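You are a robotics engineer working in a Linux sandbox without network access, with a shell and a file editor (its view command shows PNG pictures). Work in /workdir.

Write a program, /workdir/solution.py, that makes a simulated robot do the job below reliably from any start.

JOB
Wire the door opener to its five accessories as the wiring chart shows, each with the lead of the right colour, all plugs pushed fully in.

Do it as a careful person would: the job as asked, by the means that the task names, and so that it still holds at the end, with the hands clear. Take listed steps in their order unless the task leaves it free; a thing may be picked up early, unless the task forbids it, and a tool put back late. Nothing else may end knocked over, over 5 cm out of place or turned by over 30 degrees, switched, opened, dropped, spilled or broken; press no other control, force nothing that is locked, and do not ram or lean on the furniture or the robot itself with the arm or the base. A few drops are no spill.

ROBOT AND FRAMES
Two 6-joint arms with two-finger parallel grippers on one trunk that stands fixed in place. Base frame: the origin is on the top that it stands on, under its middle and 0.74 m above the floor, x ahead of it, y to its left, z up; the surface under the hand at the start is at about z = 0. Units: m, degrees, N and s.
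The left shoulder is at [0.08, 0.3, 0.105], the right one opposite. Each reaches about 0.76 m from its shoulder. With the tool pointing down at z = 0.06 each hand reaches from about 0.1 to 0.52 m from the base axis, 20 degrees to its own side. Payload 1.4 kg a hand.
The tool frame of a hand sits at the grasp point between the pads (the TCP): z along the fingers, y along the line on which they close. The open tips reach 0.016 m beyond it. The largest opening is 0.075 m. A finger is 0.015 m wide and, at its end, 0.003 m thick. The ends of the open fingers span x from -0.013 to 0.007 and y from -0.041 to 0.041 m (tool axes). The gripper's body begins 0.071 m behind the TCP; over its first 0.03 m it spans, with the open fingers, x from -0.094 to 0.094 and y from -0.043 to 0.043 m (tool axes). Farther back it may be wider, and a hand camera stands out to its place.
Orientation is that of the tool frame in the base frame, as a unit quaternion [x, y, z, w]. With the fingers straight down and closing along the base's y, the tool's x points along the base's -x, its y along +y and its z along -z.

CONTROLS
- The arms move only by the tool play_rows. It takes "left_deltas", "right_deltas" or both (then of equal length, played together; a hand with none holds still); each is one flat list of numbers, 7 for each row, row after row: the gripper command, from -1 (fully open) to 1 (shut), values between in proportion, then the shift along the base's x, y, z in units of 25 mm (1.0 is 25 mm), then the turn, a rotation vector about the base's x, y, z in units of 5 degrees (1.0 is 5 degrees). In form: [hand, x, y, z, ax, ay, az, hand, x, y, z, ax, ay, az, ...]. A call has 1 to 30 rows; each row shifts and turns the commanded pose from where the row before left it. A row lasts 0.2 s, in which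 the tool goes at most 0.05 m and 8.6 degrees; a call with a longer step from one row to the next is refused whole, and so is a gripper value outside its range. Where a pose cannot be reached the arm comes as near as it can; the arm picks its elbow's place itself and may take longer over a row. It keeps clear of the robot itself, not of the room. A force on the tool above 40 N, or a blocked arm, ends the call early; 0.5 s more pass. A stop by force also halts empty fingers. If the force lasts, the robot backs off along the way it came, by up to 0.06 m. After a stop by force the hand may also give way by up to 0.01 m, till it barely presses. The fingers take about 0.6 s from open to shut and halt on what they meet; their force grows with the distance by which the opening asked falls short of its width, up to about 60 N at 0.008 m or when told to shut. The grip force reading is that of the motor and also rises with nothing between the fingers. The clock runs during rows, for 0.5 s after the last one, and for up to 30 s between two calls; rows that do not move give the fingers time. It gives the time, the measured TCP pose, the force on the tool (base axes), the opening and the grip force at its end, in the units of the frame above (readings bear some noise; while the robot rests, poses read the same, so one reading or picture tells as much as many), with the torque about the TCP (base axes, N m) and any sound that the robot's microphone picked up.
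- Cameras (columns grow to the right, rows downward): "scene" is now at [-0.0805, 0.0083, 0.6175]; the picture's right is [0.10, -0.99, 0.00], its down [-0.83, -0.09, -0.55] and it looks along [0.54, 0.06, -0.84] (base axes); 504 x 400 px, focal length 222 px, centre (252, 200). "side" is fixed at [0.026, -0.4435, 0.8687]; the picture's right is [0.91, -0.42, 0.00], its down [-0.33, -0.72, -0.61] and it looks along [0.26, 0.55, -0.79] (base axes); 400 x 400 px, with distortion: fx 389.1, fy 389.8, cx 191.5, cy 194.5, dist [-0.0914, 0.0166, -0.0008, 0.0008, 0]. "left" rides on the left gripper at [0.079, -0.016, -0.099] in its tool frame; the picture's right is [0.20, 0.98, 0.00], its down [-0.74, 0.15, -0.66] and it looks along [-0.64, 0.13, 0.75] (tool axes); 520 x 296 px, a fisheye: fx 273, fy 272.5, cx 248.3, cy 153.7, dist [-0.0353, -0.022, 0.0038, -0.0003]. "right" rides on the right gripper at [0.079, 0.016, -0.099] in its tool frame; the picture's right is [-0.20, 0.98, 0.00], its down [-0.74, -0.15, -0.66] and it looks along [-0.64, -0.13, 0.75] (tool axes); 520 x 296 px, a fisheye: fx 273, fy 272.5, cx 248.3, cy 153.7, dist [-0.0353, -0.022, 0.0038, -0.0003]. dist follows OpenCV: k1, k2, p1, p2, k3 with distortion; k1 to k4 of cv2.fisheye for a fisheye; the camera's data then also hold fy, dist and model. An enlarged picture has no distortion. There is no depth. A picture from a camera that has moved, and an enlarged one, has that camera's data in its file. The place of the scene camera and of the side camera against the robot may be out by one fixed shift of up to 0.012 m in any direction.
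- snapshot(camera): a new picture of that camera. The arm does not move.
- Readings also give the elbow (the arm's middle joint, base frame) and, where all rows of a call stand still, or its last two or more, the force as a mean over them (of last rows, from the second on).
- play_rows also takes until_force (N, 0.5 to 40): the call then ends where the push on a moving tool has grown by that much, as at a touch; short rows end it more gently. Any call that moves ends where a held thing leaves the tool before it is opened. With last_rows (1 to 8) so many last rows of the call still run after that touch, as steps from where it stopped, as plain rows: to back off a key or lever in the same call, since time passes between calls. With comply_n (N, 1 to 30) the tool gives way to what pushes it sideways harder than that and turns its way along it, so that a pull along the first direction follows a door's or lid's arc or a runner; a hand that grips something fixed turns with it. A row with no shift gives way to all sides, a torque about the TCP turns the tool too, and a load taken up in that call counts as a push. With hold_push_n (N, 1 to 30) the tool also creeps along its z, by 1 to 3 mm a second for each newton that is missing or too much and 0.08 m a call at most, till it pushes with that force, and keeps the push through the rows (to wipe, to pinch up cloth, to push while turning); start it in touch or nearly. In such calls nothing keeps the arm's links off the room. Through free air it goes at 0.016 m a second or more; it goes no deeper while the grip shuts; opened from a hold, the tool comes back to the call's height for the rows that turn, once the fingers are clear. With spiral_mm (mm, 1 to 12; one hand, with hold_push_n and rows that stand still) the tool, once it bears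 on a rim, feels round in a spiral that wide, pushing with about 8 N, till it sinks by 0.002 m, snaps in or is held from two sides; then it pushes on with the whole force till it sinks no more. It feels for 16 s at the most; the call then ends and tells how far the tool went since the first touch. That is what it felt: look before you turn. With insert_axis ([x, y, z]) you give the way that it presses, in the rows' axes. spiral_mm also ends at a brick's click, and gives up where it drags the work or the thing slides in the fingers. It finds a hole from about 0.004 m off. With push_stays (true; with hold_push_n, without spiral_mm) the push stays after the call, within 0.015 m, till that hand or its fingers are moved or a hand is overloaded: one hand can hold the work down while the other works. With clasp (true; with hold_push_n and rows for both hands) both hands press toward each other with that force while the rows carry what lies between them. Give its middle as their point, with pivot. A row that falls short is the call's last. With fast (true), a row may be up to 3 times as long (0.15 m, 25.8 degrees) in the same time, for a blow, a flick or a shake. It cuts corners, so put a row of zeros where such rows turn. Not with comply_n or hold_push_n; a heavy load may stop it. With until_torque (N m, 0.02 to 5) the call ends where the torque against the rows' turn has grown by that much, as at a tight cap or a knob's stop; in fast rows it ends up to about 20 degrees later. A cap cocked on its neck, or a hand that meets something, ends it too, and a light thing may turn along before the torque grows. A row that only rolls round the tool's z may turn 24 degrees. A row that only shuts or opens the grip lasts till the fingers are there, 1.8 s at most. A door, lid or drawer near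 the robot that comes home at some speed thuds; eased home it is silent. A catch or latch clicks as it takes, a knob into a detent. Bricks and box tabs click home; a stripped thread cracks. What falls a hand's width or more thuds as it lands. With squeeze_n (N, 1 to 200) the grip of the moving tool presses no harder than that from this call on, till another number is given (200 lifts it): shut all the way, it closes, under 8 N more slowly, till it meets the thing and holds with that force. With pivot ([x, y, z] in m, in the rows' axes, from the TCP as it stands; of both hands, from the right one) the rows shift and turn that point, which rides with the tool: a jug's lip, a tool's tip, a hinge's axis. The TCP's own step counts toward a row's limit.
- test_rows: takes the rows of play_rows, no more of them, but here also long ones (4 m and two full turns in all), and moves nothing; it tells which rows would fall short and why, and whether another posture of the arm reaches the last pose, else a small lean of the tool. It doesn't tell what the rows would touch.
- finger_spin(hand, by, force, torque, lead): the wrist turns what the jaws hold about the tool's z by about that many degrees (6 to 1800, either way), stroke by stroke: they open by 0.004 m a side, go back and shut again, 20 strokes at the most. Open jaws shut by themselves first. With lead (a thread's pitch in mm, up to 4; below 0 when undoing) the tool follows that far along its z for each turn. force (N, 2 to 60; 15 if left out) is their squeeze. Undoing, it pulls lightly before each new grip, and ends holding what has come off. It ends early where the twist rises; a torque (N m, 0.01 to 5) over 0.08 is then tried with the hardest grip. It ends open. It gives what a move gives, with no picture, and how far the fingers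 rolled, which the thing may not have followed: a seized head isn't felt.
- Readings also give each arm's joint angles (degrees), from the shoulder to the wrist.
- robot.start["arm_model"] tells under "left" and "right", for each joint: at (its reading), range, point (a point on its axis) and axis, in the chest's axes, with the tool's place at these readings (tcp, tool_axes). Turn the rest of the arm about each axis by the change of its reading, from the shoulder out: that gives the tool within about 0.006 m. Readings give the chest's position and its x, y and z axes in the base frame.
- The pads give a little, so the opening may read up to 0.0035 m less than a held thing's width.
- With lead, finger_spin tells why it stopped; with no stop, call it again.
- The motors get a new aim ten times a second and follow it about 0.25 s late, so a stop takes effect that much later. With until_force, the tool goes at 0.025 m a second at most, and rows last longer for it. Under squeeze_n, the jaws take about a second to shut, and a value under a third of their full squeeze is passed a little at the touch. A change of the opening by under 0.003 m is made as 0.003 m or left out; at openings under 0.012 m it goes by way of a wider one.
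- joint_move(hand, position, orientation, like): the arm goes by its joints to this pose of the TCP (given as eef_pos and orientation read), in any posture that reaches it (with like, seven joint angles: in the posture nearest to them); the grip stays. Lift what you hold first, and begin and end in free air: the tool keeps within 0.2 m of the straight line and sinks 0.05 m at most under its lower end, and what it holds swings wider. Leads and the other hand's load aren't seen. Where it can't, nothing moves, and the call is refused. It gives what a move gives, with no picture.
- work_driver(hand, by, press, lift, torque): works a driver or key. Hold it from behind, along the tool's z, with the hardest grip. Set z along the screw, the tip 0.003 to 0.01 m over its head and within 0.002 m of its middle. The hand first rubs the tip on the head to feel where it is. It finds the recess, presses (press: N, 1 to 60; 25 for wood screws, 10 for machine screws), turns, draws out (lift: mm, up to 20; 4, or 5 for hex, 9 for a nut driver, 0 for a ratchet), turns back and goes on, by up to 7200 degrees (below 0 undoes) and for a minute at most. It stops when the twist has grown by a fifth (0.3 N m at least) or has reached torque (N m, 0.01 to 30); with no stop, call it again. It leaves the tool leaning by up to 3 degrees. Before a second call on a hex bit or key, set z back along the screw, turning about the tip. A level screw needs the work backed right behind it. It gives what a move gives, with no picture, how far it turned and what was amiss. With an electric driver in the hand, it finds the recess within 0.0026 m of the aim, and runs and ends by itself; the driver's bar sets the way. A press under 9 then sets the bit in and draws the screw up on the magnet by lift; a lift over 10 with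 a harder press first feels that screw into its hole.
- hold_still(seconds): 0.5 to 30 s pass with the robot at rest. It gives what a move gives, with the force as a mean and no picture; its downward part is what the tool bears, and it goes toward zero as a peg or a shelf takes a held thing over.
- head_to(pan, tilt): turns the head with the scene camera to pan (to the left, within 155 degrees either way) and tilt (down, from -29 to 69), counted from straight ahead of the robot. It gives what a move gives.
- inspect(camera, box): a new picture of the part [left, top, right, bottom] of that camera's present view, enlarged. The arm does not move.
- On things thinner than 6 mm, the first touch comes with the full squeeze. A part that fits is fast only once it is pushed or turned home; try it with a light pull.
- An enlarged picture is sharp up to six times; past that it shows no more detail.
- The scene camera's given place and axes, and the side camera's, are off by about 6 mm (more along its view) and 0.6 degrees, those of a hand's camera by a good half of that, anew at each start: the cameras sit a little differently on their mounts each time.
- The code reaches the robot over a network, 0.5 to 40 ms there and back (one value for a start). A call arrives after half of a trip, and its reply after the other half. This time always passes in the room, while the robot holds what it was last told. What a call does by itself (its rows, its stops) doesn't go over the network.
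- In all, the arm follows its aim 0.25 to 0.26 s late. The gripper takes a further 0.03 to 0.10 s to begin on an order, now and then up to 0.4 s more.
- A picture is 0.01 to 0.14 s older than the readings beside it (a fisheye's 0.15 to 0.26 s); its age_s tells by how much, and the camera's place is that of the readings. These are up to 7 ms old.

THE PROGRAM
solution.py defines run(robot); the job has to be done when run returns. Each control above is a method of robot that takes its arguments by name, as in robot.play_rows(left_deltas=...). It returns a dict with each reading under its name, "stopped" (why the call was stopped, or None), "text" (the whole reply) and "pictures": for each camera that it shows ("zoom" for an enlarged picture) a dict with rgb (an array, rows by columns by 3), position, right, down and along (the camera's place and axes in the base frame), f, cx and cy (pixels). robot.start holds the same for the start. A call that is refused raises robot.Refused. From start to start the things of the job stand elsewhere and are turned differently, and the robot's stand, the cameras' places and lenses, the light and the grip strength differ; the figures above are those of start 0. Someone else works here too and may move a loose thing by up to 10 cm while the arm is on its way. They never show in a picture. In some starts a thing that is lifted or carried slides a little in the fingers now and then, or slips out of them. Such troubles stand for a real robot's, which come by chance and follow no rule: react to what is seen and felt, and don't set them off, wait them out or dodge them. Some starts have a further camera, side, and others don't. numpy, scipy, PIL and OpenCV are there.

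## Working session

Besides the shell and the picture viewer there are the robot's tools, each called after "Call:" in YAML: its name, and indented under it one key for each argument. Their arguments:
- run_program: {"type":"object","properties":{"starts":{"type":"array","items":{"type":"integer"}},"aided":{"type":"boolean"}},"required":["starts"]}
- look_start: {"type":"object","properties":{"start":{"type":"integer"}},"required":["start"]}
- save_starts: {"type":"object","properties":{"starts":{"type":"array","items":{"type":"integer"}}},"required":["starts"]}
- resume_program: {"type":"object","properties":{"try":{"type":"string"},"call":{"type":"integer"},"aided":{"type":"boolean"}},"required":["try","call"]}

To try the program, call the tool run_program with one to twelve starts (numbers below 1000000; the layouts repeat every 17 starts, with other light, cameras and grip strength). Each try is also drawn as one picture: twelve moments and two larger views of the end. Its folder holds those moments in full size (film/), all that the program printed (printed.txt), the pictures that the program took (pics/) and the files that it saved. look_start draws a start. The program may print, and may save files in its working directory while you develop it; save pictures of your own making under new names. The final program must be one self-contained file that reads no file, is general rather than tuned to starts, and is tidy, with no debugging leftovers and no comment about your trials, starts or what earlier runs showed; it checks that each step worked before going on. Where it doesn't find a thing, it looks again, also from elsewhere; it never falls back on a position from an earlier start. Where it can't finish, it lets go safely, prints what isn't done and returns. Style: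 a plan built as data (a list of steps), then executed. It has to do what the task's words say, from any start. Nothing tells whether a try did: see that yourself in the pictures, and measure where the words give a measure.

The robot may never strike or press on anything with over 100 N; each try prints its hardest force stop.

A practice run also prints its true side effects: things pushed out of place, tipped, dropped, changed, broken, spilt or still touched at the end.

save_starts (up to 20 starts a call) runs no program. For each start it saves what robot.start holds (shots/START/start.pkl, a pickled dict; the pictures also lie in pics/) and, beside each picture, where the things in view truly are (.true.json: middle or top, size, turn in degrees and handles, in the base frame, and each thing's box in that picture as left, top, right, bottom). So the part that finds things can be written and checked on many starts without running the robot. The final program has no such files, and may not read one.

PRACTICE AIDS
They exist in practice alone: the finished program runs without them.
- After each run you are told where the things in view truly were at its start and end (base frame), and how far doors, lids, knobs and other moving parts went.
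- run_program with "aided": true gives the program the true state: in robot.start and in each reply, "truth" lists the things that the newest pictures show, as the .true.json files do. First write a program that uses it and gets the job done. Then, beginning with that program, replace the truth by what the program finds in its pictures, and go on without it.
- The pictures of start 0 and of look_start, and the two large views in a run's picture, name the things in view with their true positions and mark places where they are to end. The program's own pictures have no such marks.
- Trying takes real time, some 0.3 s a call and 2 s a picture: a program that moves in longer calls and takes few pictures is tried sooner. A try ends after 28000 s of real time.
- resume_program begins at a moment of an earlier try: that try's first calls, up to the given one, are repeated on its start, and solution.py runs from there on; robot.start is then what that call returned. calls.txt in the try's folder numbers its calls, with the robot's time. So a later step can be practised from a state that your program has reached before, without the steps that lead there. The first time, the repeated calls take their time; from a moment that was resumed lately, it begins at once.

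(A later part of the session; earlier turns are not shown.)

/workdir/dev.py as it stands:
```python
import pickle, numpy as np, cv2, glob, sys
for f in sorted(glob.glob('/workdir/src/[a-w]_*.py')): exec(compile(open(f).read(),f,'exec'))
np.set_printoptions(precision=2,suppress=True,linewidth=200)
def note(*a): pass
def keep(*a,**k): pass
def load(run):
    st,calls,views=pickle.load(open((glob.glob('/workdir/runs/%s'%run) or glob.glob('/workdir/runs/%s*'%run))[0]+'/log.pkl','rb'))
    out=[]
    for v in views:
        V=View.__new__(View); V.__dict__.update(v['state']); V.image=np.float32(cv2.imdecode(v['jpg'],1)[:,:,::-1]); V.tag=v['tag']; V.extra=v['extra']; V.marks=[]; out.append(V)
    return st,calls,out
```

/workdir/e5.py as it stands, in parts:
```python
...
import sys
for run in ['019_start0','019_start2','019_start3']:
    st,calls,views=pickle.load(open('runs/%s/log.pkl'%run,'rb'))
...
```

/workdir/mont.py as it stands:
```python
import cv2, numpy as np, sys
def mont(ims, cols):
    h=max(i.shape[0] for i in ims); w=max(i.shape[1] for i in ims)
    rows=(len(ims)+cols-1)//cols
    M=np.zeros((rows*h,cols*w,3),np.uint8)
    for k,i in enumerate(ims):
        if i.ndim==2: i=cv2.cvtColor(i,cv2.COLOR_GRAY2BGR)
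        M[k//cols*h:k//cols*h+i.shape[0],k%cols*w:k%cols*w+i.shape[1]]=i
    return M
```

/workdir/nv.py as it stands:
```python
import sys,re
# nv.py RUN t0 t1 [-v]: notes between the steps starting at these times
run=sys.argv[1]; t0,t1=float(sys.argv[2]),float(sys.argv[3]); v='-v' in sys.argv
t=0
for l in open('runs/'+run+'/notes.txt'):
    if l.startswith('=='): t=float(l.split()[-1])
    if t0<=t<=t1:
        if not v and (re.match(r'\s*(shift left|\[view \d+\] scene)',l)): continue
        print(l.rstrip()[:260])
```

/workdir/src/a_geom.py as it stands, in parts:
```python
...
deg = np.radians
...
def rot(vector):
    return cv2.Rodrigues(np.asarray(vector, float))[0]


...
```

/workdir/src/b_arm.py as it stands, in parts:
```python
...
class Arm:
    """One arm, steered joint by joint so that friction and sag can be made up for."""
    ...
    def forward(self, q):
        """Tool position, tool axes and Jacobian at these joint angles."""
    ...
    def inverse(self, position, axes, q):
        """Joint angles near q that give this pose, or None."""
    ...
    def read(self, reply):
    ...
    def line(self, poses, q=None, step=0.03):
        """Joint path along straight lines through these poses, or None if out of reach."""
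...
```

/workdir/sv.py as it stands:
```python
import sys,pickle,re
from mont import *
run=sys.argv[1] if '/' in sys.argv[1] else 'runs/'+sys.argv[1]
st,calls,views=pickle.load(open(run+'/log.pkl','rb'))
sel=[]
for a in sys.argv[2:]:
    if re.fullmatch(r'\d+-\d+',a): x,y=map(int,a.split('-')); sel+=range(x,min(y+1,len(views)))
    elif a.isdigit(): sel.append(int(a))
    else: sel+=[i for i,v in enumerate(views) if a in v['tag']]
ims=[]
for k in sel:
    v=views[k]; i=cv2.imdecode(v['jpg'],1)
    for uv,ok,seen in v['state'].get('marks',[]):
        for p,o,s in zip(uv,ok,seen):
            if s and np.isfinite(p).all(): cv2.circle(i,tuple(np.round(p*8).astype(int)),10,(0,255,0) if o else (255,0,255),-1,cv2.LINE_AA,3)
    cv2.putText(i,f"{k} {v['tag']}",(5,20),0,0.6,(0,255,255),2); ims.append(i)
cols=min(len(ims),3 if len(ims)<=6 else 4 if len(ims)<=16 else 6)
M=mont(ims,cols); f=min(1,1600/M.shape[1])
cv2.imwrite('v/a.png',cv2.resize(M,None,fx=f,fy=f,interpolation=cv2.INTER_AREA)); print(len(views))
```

```bash
cd /workdir && for s in 0 1 3; do grep -n -B7 "does not show between" runs/019_start$s/notes.txt | grep -vE "haul|shift left" | cut -c1-170; done
```

```text
204-  [view 65] lifted orange
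205-   foreign 0.00
209-  [view 66] aim port 6
210-   slid? 0.34 0.54
211:TROUBLE the orange plug does not show between the fingers
924-  [view 250] aim port 6
925-   slid? 0.29 0.45
926:TROUBLE the orange plug does not show between the fingers
238-   foreign 0.00
243-  [view 77] aim port 6
244-   slid? 0.33 0.55
245:TROUBLE the orange plug does not show between the fingers
--
272-   foreign 0.00
277-  [view 87] aim port 6
278-   slid? 0.24 0.47
279:TROUBLE the orange plug does not show between the fingers
```

```bash
cd /workdir && python3 sv.py 019_start3 77 87 $(grep -A0 "aim port 6" runs/019_start3/notes.txt | sed -n 3p | grep -oE "[0-9]+" | head -1) && python3 nv.py 019_start3 243 330 | grep -E "grip|held|track|slid" | cut -c1-150
```

```text
241
  [view 73] track orange
track [-0.9  0.6 -2.5] [-0.3 -0.6 20.5] 0.95
  [view 74] track orange
track [-1.5  0.7 -1.2] [-0.7  0.6 20.3] 0.88
  [view 75] track orange
track [-0.1  0.0  0.4] [-0.5 -0.4 20.6] 0.92
grip 13.80 [-6.6 -0.0 20.0] [0.0 0.1 0.0] err [ 0.3 -0.0 -0.8]
   slid? 0.33 0.55
  [view 83] track orange
track [ 0.8 -0.6 -3.1] [-0.5 -0.2 16.7] 0.95
  [view 84] track orange
track [-1.1  1.3 -1.4] [-0.6  0.7 16.7] 0.92
  [view 85] track orange
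track [-0.2  0.0  0.5] [-0.4  0.5 16.9] 0.94
grip 14.00 [-7.3 -0.0 18.0] [ 0.0 -1.2  0.0] err [-0.4 -0.3  1.0]
   slid? 0.24 0.47
  [view 93] track orange
track [-1.5 -3.3 -2.4] [-0.2 -0.4 13.9] 0.95
  [view 94] track orange
track [-0.9  2.4 -1.3] [-0.1  0.2 14.1] 0.91
  [view 95] track orange
track [-0.5  0.0  0.5] [-0.1  0.1 14.1] 0.94
grip 13.80 [-6.1 -0.0 19.7] [0.0 1.6 0.0] err [ 0.0 -0.8 -0.3]
   slid? 0.37 0.52
   held [-6.4 -0.2 19.7] [-0.3  1.6  0.1] 0.37
   slid? 0.63 0.64
   held [-6.3 -0.1 19.4] [-0.3  1.5  0.3] 0.63
   slid? 0.43 0.46
   held [-6.3 -0.0 19.5] [-0.2  1.4  0.1] 0.43
```

View /workdir/v/a.png

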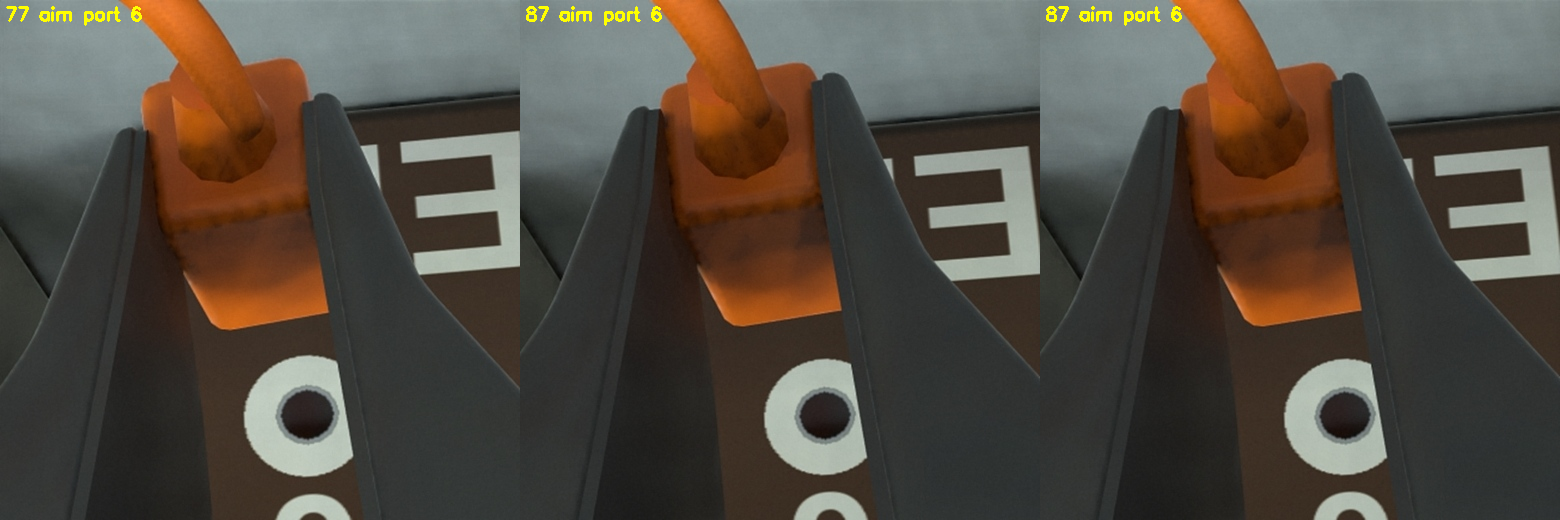

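```bash
cd /workdir && for s in 0 1 3; do grep -n -B11 -E "something keeps|another cable" runs/019_start$s/notes.txt | grep -vE "haul" | cut -c1-150 | sed "s/^/$s: /"; done
```

```text
0: 546-   shift left [18.3 -2.1  4.8]
0: 547-  [view 161] track white
0: 548-track [ 0.6  1.0 -0.8] [-0.3  0.8  0.4] 0.95
0: 549-   shift left [17.2 -1.3  4.3]
0: 550-  [view 162] track white
0: 551-track [0.8 0.3 0.0] [-0.2  0.9  0.5] 0.94
0: 552-   shift left [ 3.3 -1.0  3.9]
0: 553-  [view 163] track white
0: 554-track [-1.3 -0.2  1.5] [2.8 0.0 0.7] 0.52
0: 555-  [view 164] find white
0: 556-find 0.81 [8.7 0.3 1.0] [328.5 216.2  10.8] [-0.4 -0.5  0.8] 0.83
0: 557:TROUBLE something keeps the hand from the white plug
0: --
0: 592-  [view 174] track white
0: 593-track [-2.2  0.2 -1.0] [ 0.8 -0.3  0.5] 0.95
0: 594-   shift left [6.8 2.4 4.2]
0: 595-  [view 175] track white
0: 596-track [ 1.2 -1.1 -1.0] [ 0.9 -0.5  0.2] 0.97
0: 597-   shift left [7.7 0.4 3.4]
0: 598-  [view 176] track white
0: 599-track [-0.5  1.0 -0.4] [ 0.8 -0.2  0.4] 0.91
0: 600-   shift left [6.5 0.5 2.9]
0: 601-  [view 177] track white
0: 602-track [-0.5  0.7  0.3] [ 0.9 -1.3  0.3] 0.91
0: 603:TROUBLE something keeps the hand from the white plug
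1: 403-   shift left [-4.2 -3.8 -7.5]
1: 404-  [view 110] track orange
1: 405-track [11.8 -9.2 -1.2] [  3.0  -1.6 -27.8] 0.91
1: 406-   shift left [-1.9 -6.0 -8.2]
1: 407-  [view 111] track orange
1: 408-track [ 9.0 -7.4 -0.5] [  3.7  -2.4 -28.6] 0.92
1: 409-   shift left [1.2 2.2 1.2]
1: 410-  [view 112] track orange
1: 411-track [-1.3 -6.5  2.6] [  4.4   0.6 -29.3] 0.34
1: 412-  [view 113] find orange
1: 413-find 0.84 [  2.3 -11.5  -0.2] [ 371.8 -316.1   11.5] [  3.0  -2.6 -31.0] 0.92
1: 414:TROUBLE something keeps the hand from the orange plug
3: 101-track [-3.6 -1.0 -1.0] [  3.0  -0.5 -19.9] 0.94
3: 102-   shift left [-0.8 -1.8 -0.8]
3: 103-  [view 36] track red
3: 104-track [ 0.7 -1.0 -1.1] [  2.9  -1.3 -20.0] 0.94
3: 105-   shift left [-0.5 -1.4 -1.1]
3: 106-  [view 37] track red
3: 107-track [-0.3 -0.1 -0.1] [  2.7  -0.9 -20.0] 0.94
3: 108-grip 14.00 [-6.5 -0.0 20.0] [ 0.0 -1.1  0.0] err [-0.2 -1.8 -1.0]
3: 110-  [view 38] lifted red
3: 111-   foreign 0.12
3: 112:TROUBLE another cable lies across the red plug
3: --
3: 395-  [view 120] track purple
3: 396-track [ 0.3 -0.0  4.9] [  3.8   5.7 -74.0] 0.94
3: 397-   shift left [-0.4  8.3 -5.9]
3: 398-  [view 121] track purple
3: 399-track [-2.2 -0.6  1.8] [  4.3   5.9 -74.0] 0.94
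3: 400-   shift left [-2.8  7.8 -5.3]
3: 401-  [view 122] track purple
3: 402-track [0.3 0.6 0.7] [  4.4   6.0 -74.0] 0.94
3: 403-   shift left [-4.3  7.4 -4.4]
3: 404-  [view 123] track purple
3: 405-track [ 1.8  0.7 -0.0] [  4.3   6.0 -73.7] 0.94
3: 406:TROUBLE something keeps the hand from the purple plug
3: --
3: 569-track [ 2.7 -0.1  1.1] [-10.7   4.4  11.1] 0.59
3: 570-   shift left [-1.0  0.7 -0.4]
3: 571-  [view 186] track yellow
3: 572-track [-1.3 -1.1 -1.0] [-11.9   5.9  11.0] 0.56
3: 573-   shift left [1.1 0.2 0.7]
3: 574-  [view 187] track yellow
3: 575-track [-2.3  0.4 -0.9] [-12.1   6.8  11.5] 0.64
3: 576-grip 13.80 [-4.1 -0.0 19.1] [0.0 5.0 0.0] err [-0.7  0.7  0.1]
3: 578-  [view 188] lifted yellow
3: 579-   foreign 0.15
3: 580:TROUBLE another cable lies across the yellow plug
```

```bash
cd /workdir && python3 sv.py 019_start0 160-164 174-177 && cp v/a.png v/b.png && python3 sv.py 019_start3 38 188 119-123 && cp v/a.png v/c.png && python3 sv.py 019_start1 108-113 && sed -n 540,546p runs/019_start0/notes.txt; sed -n 396,403p runs/019_start1/notes.txt
```

```text
286
241
267
  [view 158] sight port 1
sight port 1 [-3.3 -2.5 -0.8] [ 0.0 -0.6 -1.3] 1.00
  [view 159] find white
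find 0.92 [0.6 1.3 0.2] [321.3 215.7  11.3] [-1.1 -0.3  0.3] 0.95
  [view 160] track white
track [-3.0 -1.1 -0.6] [-0.2  0.3  0.2] 0.97
   shift left [18.3 -2.1  4.8]
-- shift orange [ 333.9 -290.1    7.5] right [30.0  0.0] [ 312.5 -300.0    7.5] 0.00 -0.01
  [view 107] find orange
find 0.91 [ 8.4 -8.8 -2.4] [ 351.4 -284.4   15.1] [  3.3  -1.7 -28.6] 0.92
  [view 108] track orange
track [-0.5  0.3 -1.4] [  3.1  -1.6 -28.6] 0.12
  [view 109] find orange
find 0.90 [-2.7 -3.5 -1.7] [ 348.7 -287.9   13.5] [  3.2  -1.6 -28.6] 0.94
   shift left [-4.2 -3.8 -7.5]
```

View /workdir/v/b.png

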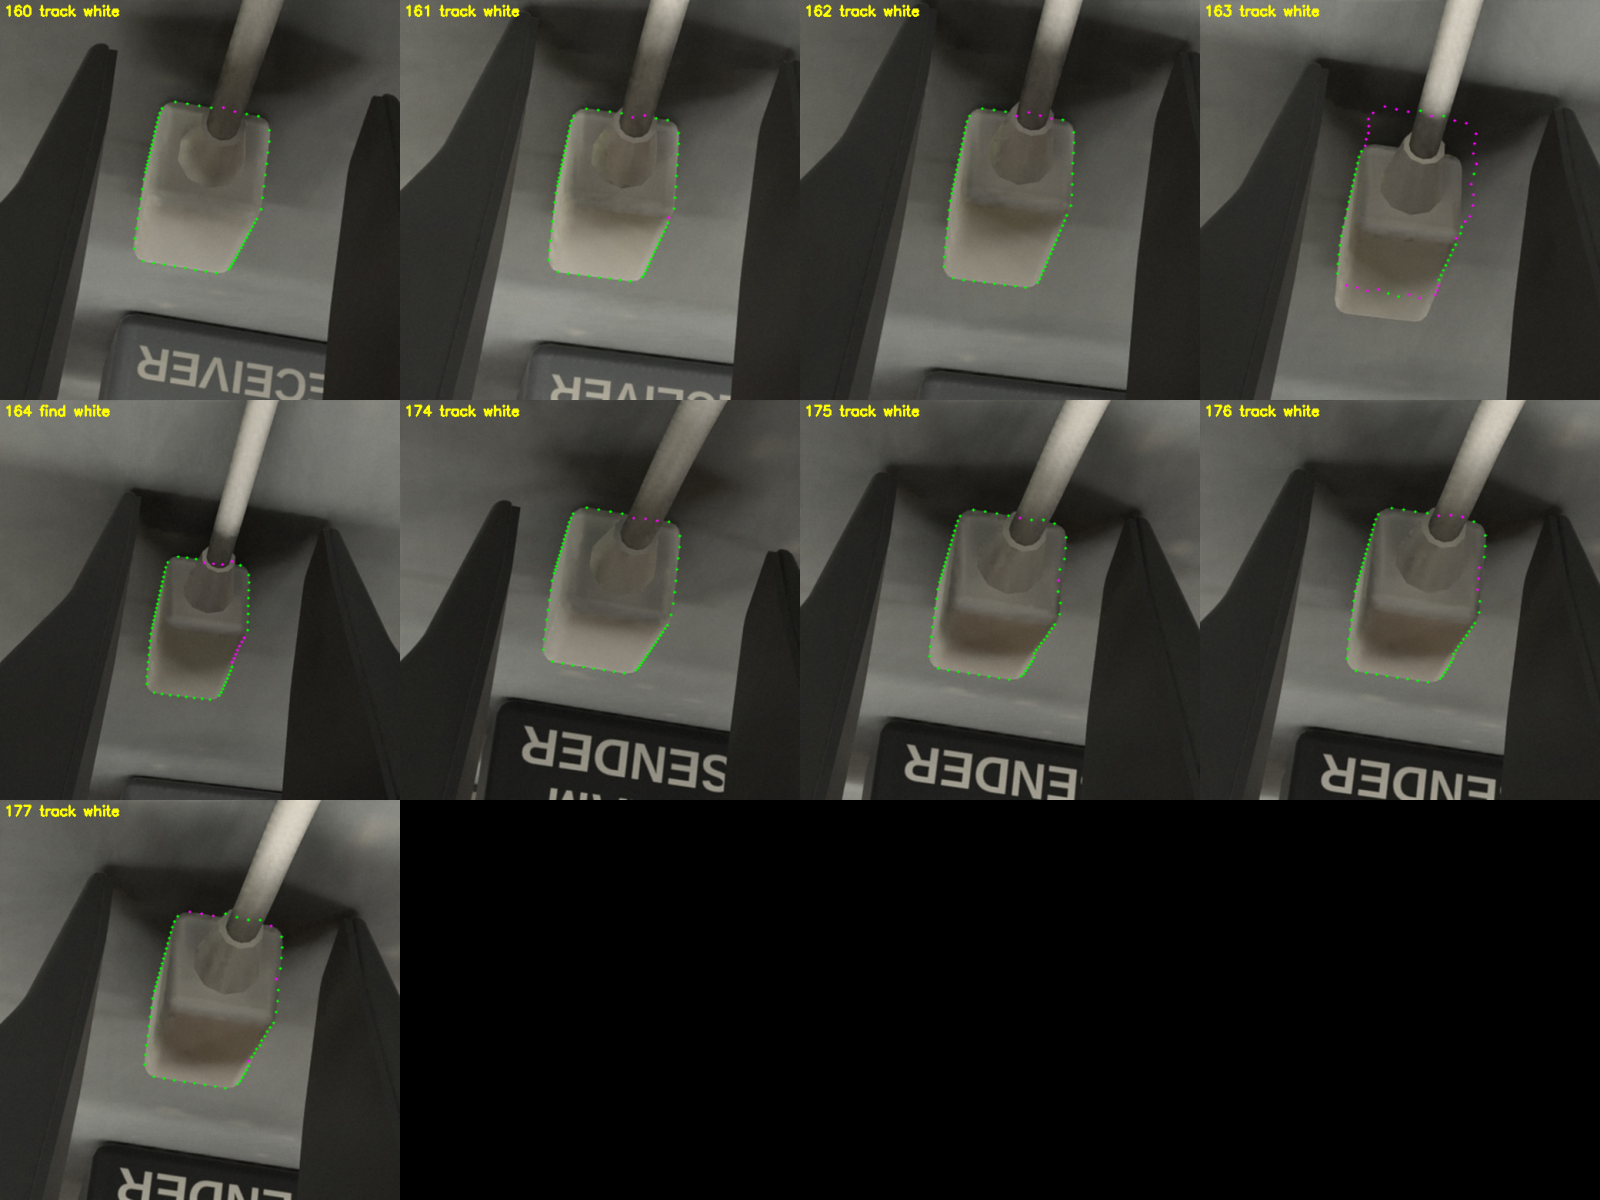

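View /workdir/v/c.png

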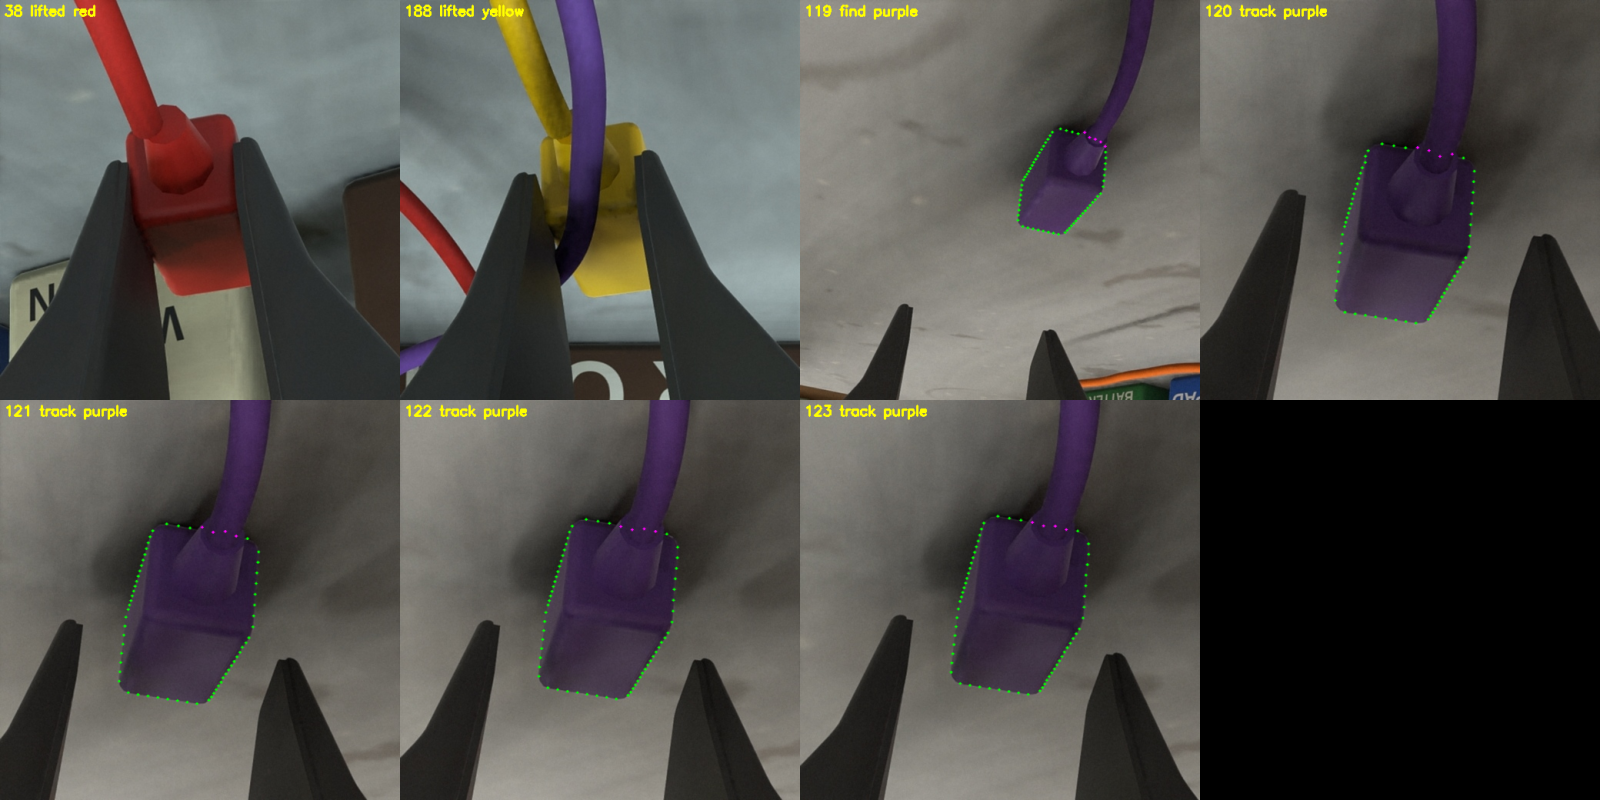

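View /workdir/v/a.png

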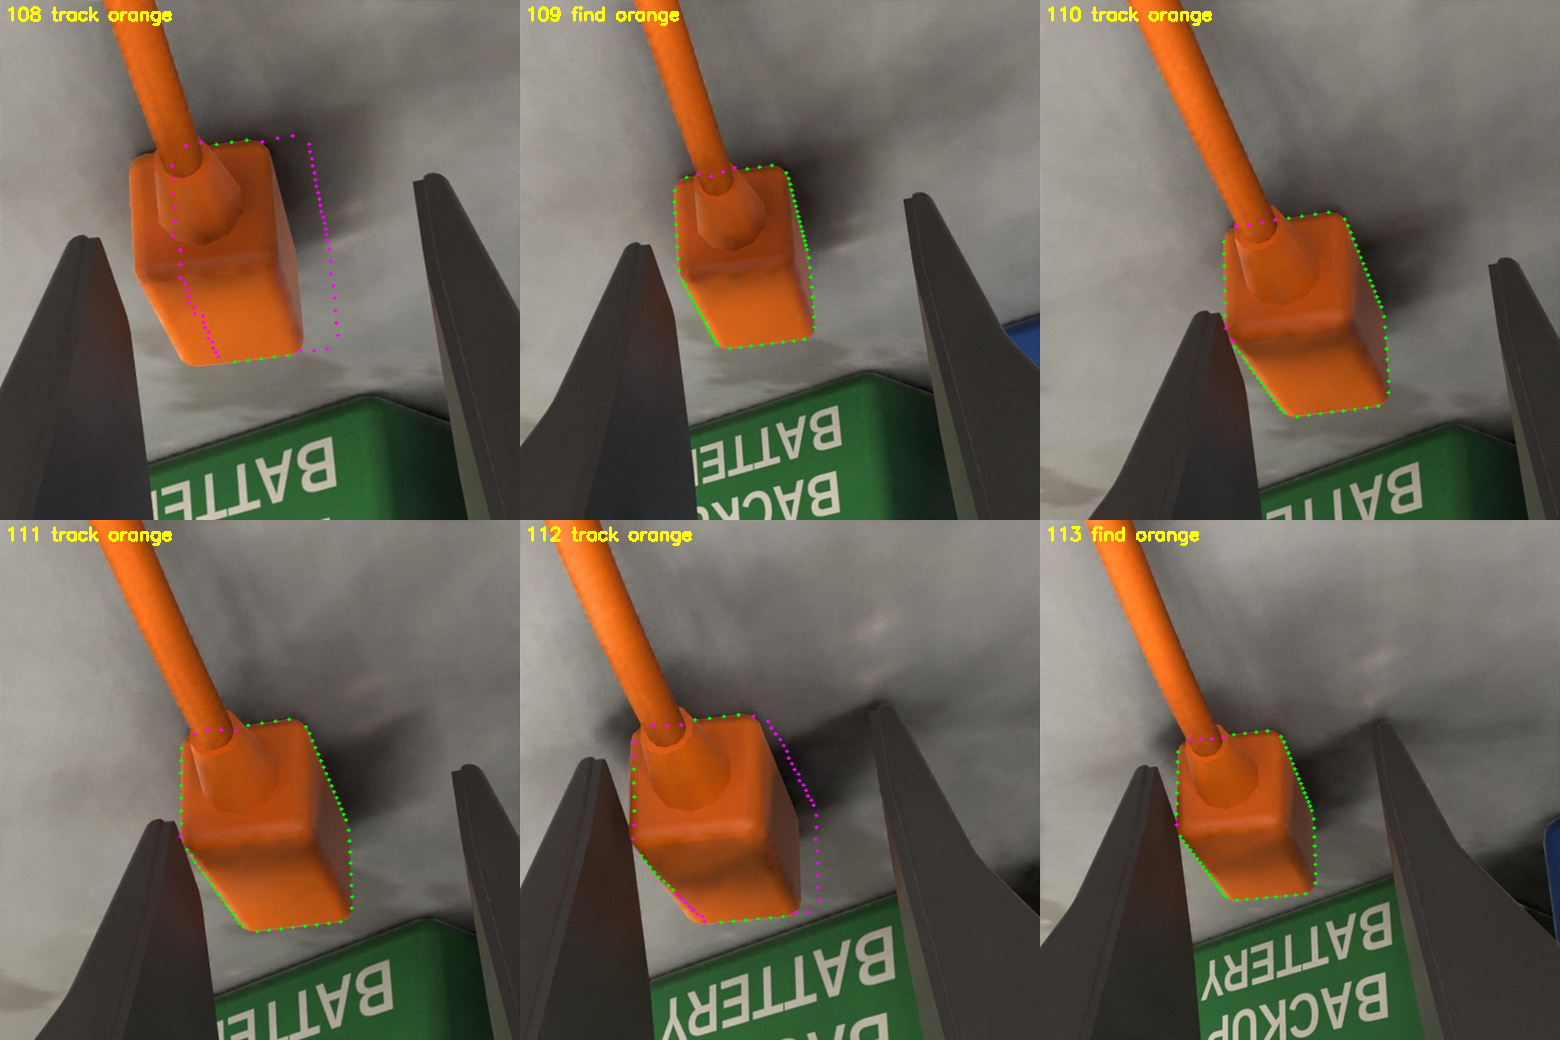

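```bash
cd /workdir && cat > lagd.py <<'EOF'
from dev import *
class R: pass
def aims(run):
    st,calls,_=pickle.load(open('runs/%s/log.pkl'%run,'rb'))
    r=R(); r.start=st
    arms={s:Arm(r,s) for s in ('left','right')}
    pose={s:arms[s].forward(arms[s].q)[:2] for s in arms}
    out=[]
    for i,(name,k,rep) in enumerate(calls):
        if name=='joint_move':
            s=k['hand']; arms[s].read(rep); pose[s]=(np.array(k['position']),Rotation.from_quat(k['orientation']).as_matrix()); arms[s].aim=arms[s].inverse(*pose[s],arms[s].q)
        if name!='play_rows': continue
        s='left' if 'left_deltas' in k else 'right'; a=arms[s]
        rows=np.array(k[s+'_deltas']).reshape(-1,7); p,Rm=pose[s]
        q0=a.q.copy(); aim0=a.aim.copy()
        for row in rows: p=p+row[1:4]*0.025; Rm=rot(row[4:]*deg(5))@Rm
        a.read(rep)
        bad=rep['stopped'] or 'out of reach' in rep['text']
        if bad: p,Rm=a.position,a.axes
        pose[s]=(p,Rm); aim=a.inverse(p,Rm,a.q)
        if aim is None: aim=a.q.copy(); bad=True
        a.aim=aim
        out.append(dict(i=i,t=rep['time'],side=s,q0=q0,q=a.q.copy(),aim0=aim0,aim=aim.copy(),bad=bool(bad),p=a.position.copy(),gap=a.gap,grip=rows[-1,0],n=len(rows),J=a.jacobian.copy(),arm=a))
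    return out
if __name__=='__main__':
    run,t0,t1=sys.argv[1],float(sys.argv[2]),float(sys.argv[3])
    for o in aims(run):
        if t0<=o['t']<=t1: print(o['t'],o['side'][0],o['n'],'q',np.degrees(o['q'][:4]),'dq',np.degrees(o['q']-o['q0'])[:4],'lag',np.degrees(o['aim']-o['q'])[:4],'p',o['p']*1000,'BAD' if o['bad'] else '')
EOF
python3 lagd.py 019_start0 580 596; echo; python3 lagd.py 019_start3 428 443; echo; python3 lagd.py 019_start1 400 412
```

```text
583.2 l 25 q [ 32.96  -2.35 120.01  39.08] dq [118.06 -17.05  44.76 -21.48] lag [ 0.41 -0.84  1.77 -2.52] p [336.39 149.    72.81] 
586.3 l 13 q [ 25.33 -38.52 150.25  24.27] dq [ -7.62 -36.17  30.24 -14.8 ] lag [-0.84 -0.93  0.9  -2.46] p [287.13 212.5   75.59] 
588.1 l 5 q [ 24.66 -22.03 148.42  23.95] dq [-0.68 16.5  -1.83 -0.33] lag [-0.67 -1.11  0.1  -2.37] p [282.42 216.31  23.79] 
589.4 l 1 q [ 24.76 -22.03 148.4   24.02] dq [ 0.1   0.   -0.02  0.08] lag [-0.77 -1.11  0.13 -2.44] p [282.11 216.01  23.79] 
590.8 l 4 q [ 23.44 -15.22 143.32  28.24] dq [-1.32  6.8  -5.08  4.22] lag [-0.95 -0.1   0.4  -6.66] p [284.69 216.71  19.13] 
592.1 l 4 q [ 22.32 -11.43 139.71  31.63] dq [-1.12  3.8  -3.61  3.39] lag [ -1.18   0.17  -0.05 -10.05] p [286.51 216.9   18.99] 
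593.5 l 4 q [ 21.22  -7.42 136.21  31.92] dq [-1.1   4.01 -3.49  0.29] lag [ -1.25  -0.59  -0.06 -10.34] p [301.21 216.8   19.39] 

431.1 l 25 q [ 34.05  -1.9  118.64  38.84] dq [118.82 -16.47  42.74 -21.29] lag [-1.03 -0.44  1.93 -2.39] p [340.8  141.39  78.3 ] 
435.3 l 18 q [73.01 27.25 89.08 28.65] dq [ 38.96  29.15 -29.56 -10.19] lag [-0.49 -0.3   1.14 -2.14] p [ 205.5  -166.91   63.01] 
437.3 l 6 q [70.09 38.46 77.01 39.87] dq [ -2.92  11.21 -12.07  11.23] lag [-0.98 -0.02  1.2  -0.45] p [ 226.8  -162.49   24.01] 
438.2 l 1 q [70.08 38.63 76.53 40.31] dq [-0.    0.17 -0.48  0.44] lag [-0.98 -0.19  1.68 -0.88] p [ 227.  -162.8   24.7] 
439.4 l 3 q [70.39 41.92 71.74 40.54] dq [ 0.31  3.28 -4.78  0.23] lag [-0.56 -0.15  1.51 -1.11] p [ 230.19 -180.79   22.8 ] 
440.6 l 3 q [70.32 41.78 71.72 40.53] dq [-0.08 -0.14 -0.02 -0.  ] lag [-0.49 -1.82  2.95 -1.1 ] p [ 230.5  -181.01   24.1 ] 
441.8 l 3 q [70.1  41.8  71.71 40.61] dq [-0.22  0.02 -0.02  0.07] lag [-0.75 -2.3   3.39 -1.18] p [ 232.3 -180.1   23.9] 

404.1 r 21 q [ 16.4  -25.68 139.49  32.26] dq [102.23 -39.9   62.83 -27.05] lag [-0.46  0.27 -0.17 -2.04] p [ 321.42 -259.6    82.58] 
406.0 r 6 q [ 12.62 -14.13 140.18  26.5 ] dq [-3.78 11.55  0.69 -5.76] lag [-1.09  0.97 -0.68 -1.91] p [ 327.4  -270.1    35.69] 
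406.9 r 1 q [ 12.54 -14.03 140.1   26.52] dq [-0.08  0.09 -0.08  0.02] lag [-1.01  0.88 -0.6  -1.93] p [ 327.51 -270.01   35.59] 
408.4 r 4 q [  9.6   -8.62 135.8   26.68] dq [-2.93  5.41 -4.3   0.16] lag [-1.25  1.59  0.3  -2.09] p [ 345.73 -280.2    34.17] 
409.7 r 4 q [  7.86  -5.88 133.35  27.11] dq [-1.74  2.74 -2.44  0.43] lag [-2.1   2.43  0.21 -2.52] p [ 355.11 -287.31   33.58] 
411.1 r 4 q [  5.02  -1.8  131.52  27.08] dq [-2.84  4.08 -1.84 -0.04] lag [-0.91  1.12 -0.08 -2.48] p [ 360.92 -302.8    23.57] 
```

```bash
cd /workdir && cat > e7.py <<'EOF'
from lagd import *
import pickle
D={r:aims(r) for r in ['019_start0','019_start1','019_start2','019_start3']}
W,H=400,250
rows=[]
for r,O in D.items():
  for s in ('left','right'):
    ims=[]
    for j in (0,1,2,3):
        im=np.full((H,W,3),255,np.uint8)
        for v in range(-3,4): cv2.line(im,(0,int(H/2-v*35)),(W,int(H/2-v*35)),(200,200,200) if v else (0,0,0),1)
        for o in O:
            if o['side']!=s or o['bad'] or o['p'][2]<0.03 or o['p'][0]>0.372: continue
            dq=np.degrees(o['q']-o['q0'])[j]
            if abs(dq)<0.3: continue
            lag=np.degrees(o['aim']-o['q'])[j]
            a=o['arm']; rad=np.hypot(*(o['p']-a.points[0])[:2])
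            sp=abs(dq)/o['n']
            col=((255,0,0) if dq>0 else (0,0,255)) if sp<1.0 else ((255,200,0) if dq>0 else (0,180,255))
            cv2.circle(im,(int((rad-0.1)/0.5*W),int(H/2-lag*35)),2,col,-1)
        cv2.putText(im,f'{r[-1]} {s} J{j+1}',(3,15),0,0.5,(0,0,0),1); cv2.rectangle(im,(0,0),(W-1,H-1),(0,0,0),1)
        ims.append(im)
    rows.append(np.hstack(ims))
cv2.imwrite('v/a.png',np.vstack(rows[:4]+rows[6:7]))
EOF
python3 e7.py
```

```text
(no output)
```

View /workdir/v/a.png

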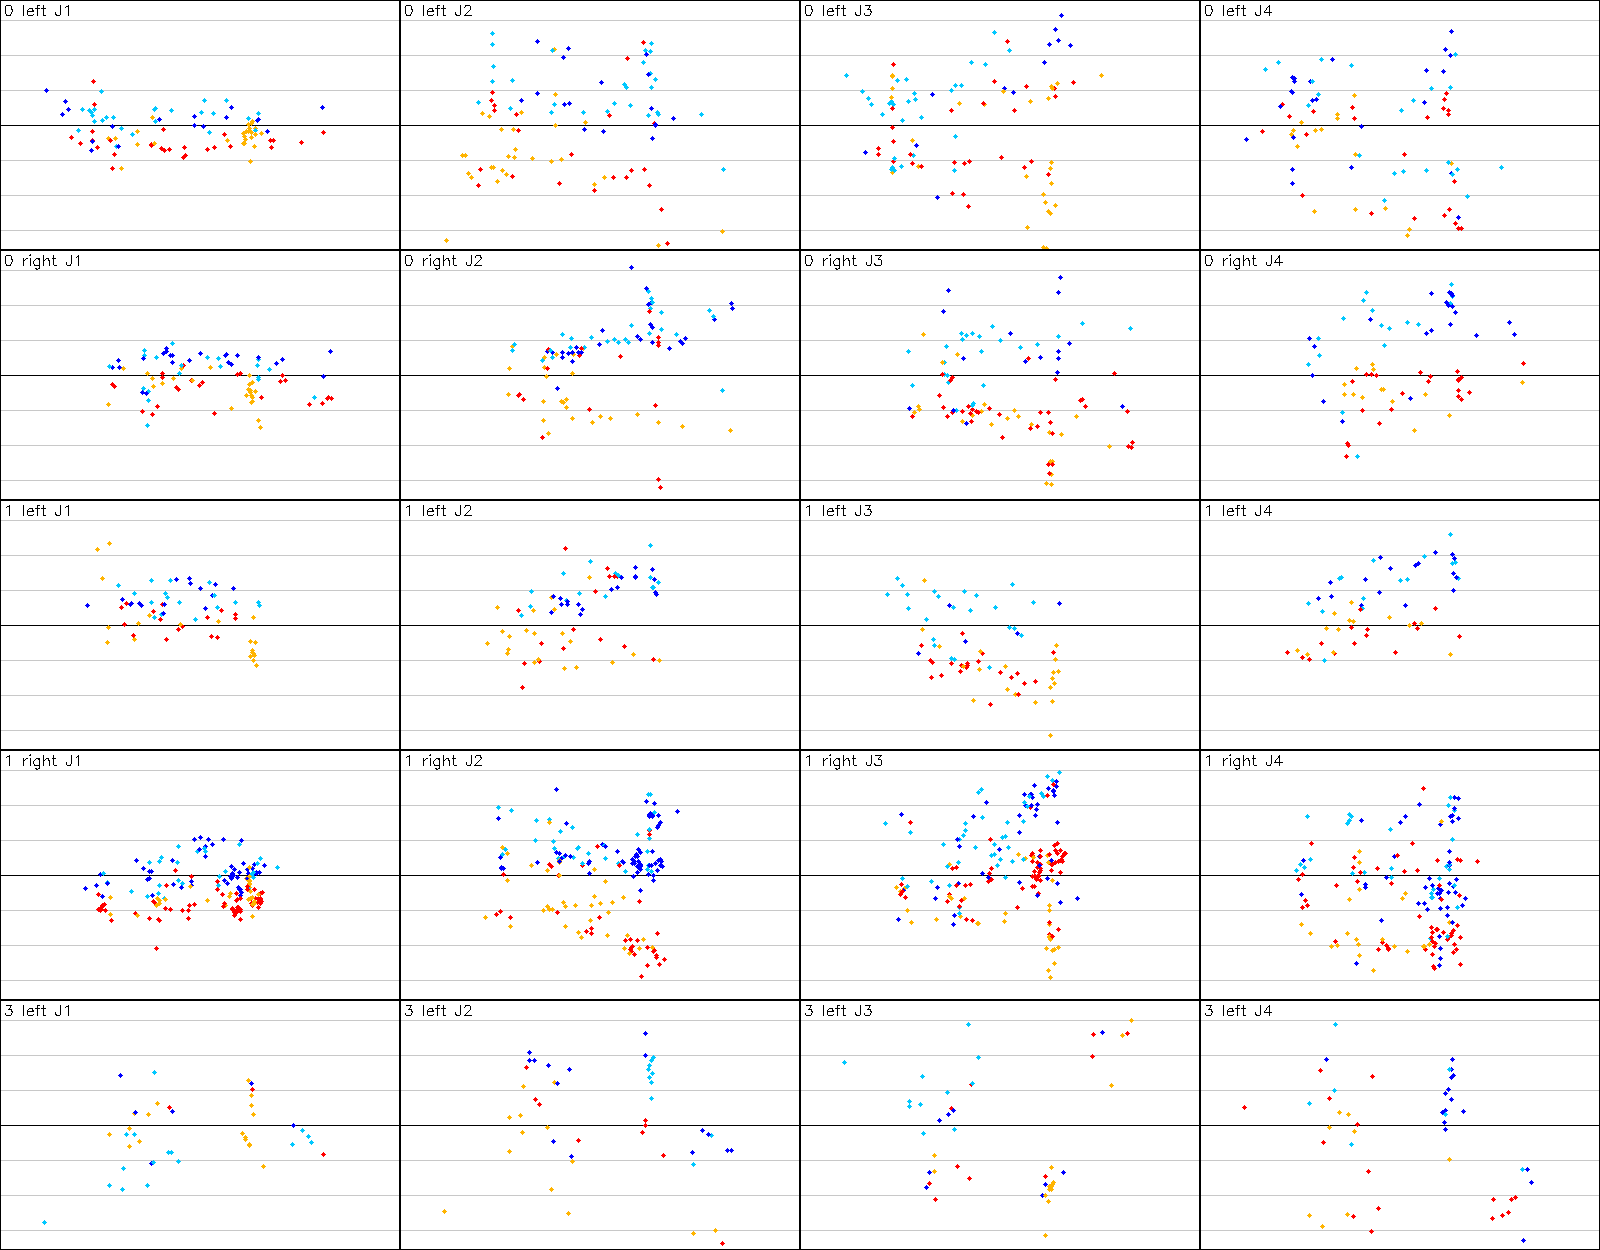

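```bash
cd /workdir && grep -n -B3 "not where it was seen" runs/019_start[03]/notes.txt | cut -c1-150; python3 nv.py 019_start3 510 560 | grep -E "scan|--" | cut -c1-330; python3 nv.py 019_start0 780 860 | grep -vE "haul|view|ring|held|track" | cut -c1-200 | head -70
```

```text
runs/019_start0/notes.txt-418--- finish port 5
runs/019_start0/notes.txt-419-  [view 114] find purple
runs/019_start0/notes.txt-420-find 0.69 [-1.9  1.8  2.1] [394.1  -4.7  49.7] [-7.9  5.0 -9.8] 0.42
runs/019_start0/notes.txt:421:TROUBLE the purple plug is not where it was seen
--
runs/019_start0/notes.txt-428--- finish port 5
runs/019_start0/notes.txt-429-  [view 119] find purple
runs/019_start0/notes.txt-430-find 0.66 [ 2.4  1.6 -1.0] [398.4  -4.9  46.6] [-10.2   2.7 -10.4] 0.34
runs/019_start0/notes.txt:431:TROUBLE the purple plug is not where it was seen
--
runs/019_start0/notes.txt-438--- finish port 5
runs/019_start0/notes.txt-439-  [view 124] find purple
runs/019_start0/notes.txt-440-find 0.63 [ 6.4  1.4 -3.9] [402.3  -5.0  43.7] [ 8.5 -1.9  0.5] 0.38
runs/019_start0/notes.txt:441:TROUBLE the purple plug is not where it was seen
--
runs/019_start3/notes.txt-494-track [-2.4 -3.8  4.5] [ 6.2 -1.0 59.8] 0.52
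runs/019_start3/notes.txt-495-  [view 157] find white
runs/019_start3/notes.txt-496-find 0.69 [-3.6 -7.6  2.0] [309.9 363.5  -3.8] [ 1.4 -0.0 56.0] 0.39
runs/019_start3/notes.txt:497:TROUBLE the white plug is not where it was seen
scan ['BACKUP BATTERY', 'WALL BUTTON', 'port 4', 'port 5', 'port 6'] | white [330.3 364.5] 24 [366.0 269.4] 24 | yellow [227.2  38.4] 24 [274.2 -62.7] 12 | red | purple [ 212.0 -199.1] -72 | orange
-- ends BEAM RECEIVER 0.16 False port 1 0.10 False
-- shift white [366.0 269.4   7.5] left [30.0  0.0] [350.0 125.0   7.5] 0.00 0.19
scan ['BACKUP BATTERY', 'WALL BUTTON', 'port 4', 'port 5', 'port 6'] | white [330.3 359.3] 48 [344.8 120.9] -24 | yellow [227.2  38.4] 24 [274.2 -62.7] 12 | red | purple [ 212.0 -199.1] -72 | orange
-- ends BEAM RECEIVER 0.01 False port 1 0.10 False
-- connect white BEAM RECEIVER left
scan ['BACKUP BATTERY', 'WALL BUTTON', 'port 4', 'port 5', 'port 6'] | white [329.3 364.2] 48 [345.9 121.0] -24 | yellow [227.2  38.4] 24 [274.2 -62.7] 12 | red | purple [ 212.0 -199.1] -72 | orange
-- ends BEAM RECEIVER 0.01 True port 1 0.10 False
-- draw white [329.3 364.2   7.5] left [15.0  0.0] [298.2 332.7   7.5] [-43.5 -48.3  -0.0]
== plug in the other end of the yellow lead 787.20
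-- ends BEAM SENDER 0 False
-- connect yellow BEAM SENDER left
sight BEAM SENDER [0.1 3.3 0.4] [ 0.0 -2.2 -1.2] 1.00
find 0.93 [-3.1 -1.3 -0.3] [292.7 199.7  10.8] [-1.4  3.6 35.4] 0.89
grip 13.70 [-7.0  0.0 22.7] [ 0.0 -1.0  0.0] err [ 1.8  2.2 -3.1]
   foreign 0.00
   touch [ 0.9  0.7 -2.0] [-1.0  0.7  0.3] 400,109,45/2/-1 391,342,43/0/2
STOP left stopped in row 5 (left hand): the arm was blocked; the commanded pose is now the measured one [378.8 341.1  62.6] [ 0.8 -0.1 -2.6] False
   pressed [ 4.0 -1.4 -0.6] 400,109,45/2/-1 395,340,44/1/3
   tug [-0.1 -0.1  0.0  0.1 -0.0  0.0]
STOP left stopped in row 8 (left hand): the arm was blocked; the commanded pose is now the measured one [380.0 340.7  63.0] [ 0.0  0.0 -2.7] False
   push 20 [-21.5  -0.4  -0.5] 400,109,45/2/-1 396,340,44/1/3
   push 24 [-26.8  -0.8   6.6] 400,109,45/2/-1 396,340,44/1/3
   push 28 [-28.9  -0.3  12.9] 400,109,45/2/0 396,340,43/1/5
STOP left stopped in row 4 (left hand): the arm was blocked; the commanded pose is now the measured one [380.7 340.5  61.2] [-0.6 -0.2 -2.0] False
   push 31 [-0.6 -0.2 -2.0] 400,109,45/1/0 396,340,43/1/6
STOP left stopped in row 8 (left hand): the arm was blocked; the commanded pose is now the measured one [380.7 340.4  59.9] [ 1.1  0.4 -1.4] False
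   push 34 [-32.6  -0.8  14.2] 400,110,45/1/0 396,339,42/1/8
STOP left stopped in row 8 (left hand): the arm was blocked; the commanded pose is now the measured one [381.2 340.4  59.6] [ 1.0 -0.6 -1.7] False
   push 37 [-32.0  -1.4  14.3] 400,110,45/1/0 396,339,42/1/9
STOP left stopped in row 8 (left hand): the arm was blocked; the commanded pose is now the measured one [381.6 340.1  58.2] [ 1.7  1.0 -3.2] False
   push 40 [-32.8   1.1  17.8] 400,110,45/1/0 397,339,41/1/11
STOP left stopped in row 8 (left hand): the arm was blocked; the commanded pose is now the measured one [381.6 340.1  57.9] [ 1.9  0.2 -1.6] False
   push 44 [-33.1   1.6  14.9] 400,110,45/1/0 397,339,41/1/12
TROUBLE the plug did not snap home in BEAM SENDER
```

```bash
cd /workdir && python3 sv.py 019_start0 114 119 124 129 && cp v/a.png v/b.png && python3 sv.py 019_start3 154-157 && python3 -c "
import cv2,numpy as np
a=cv2.imread('v/a.png');b=cv2.imread('v/b.png');cv2.imwrite('v/a.png',cv2.resize(np.hstack([a,b]),None,fx=.6,fy=.6,interpolation=cv2.INTER_AREA))"; python3 - <<'EOF'
import re,glob
# force at which each plug snapped
for d in sorted(glob.glob('runs/019*')):
    L=open(d+'/notes.txt').read().split('\n'); out=[]
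    for i,l in enumerate(L):
        if l.startswith('-- connect') or l.startswith('-- finish'): cur=' '.join(l.split()[3:-1])[:9]+l.split()[-1][0]; reg=0
        if 'regrip' in l: reg+=1
        if 'SOUND' in l and 'snap' in l:
            nx=next((x for x in L[i:i+4] if x.startswith('   push') or x.startswith('   pressed')),'')
            out.append(cur+':'+' '.join(nx.split()[1:2])+('r%d'%reg if reg else ''))
    print(d,out)
EOF
```

```text
286
241
runs/019_start0 ['WALL BUTTr:20', 'port 4r:24', 'BACKUP BAr:24', 'port 6r:28', '5:20', 'KEYPADr:24', 'port 2r:37', 'BEAM SENDl:28']
runs/019_start1 ['port 1l:28', 'BEAM RECEl:20', 'WALL BUTTr:24', 'port 4r:20', 'port 5r:28', 'KEYPADr:24', 'port 2l:28', 'BEAM SENDl:37', 'BACKUP BAr:28', 'port 6r:28']
runs/019_start2 ['BEAM RECEl:20', 'port 1l:20', 'port 2l:20', 'BEAM SENDl:24']
runs/019_start3 ['WALL BUTTr:20', 'port 4r:28', 'BACKUP BAr:24', 'port 6r:20', 'port 5r:20', 'port 2r:24', 'BEAM SENDl:20']
```

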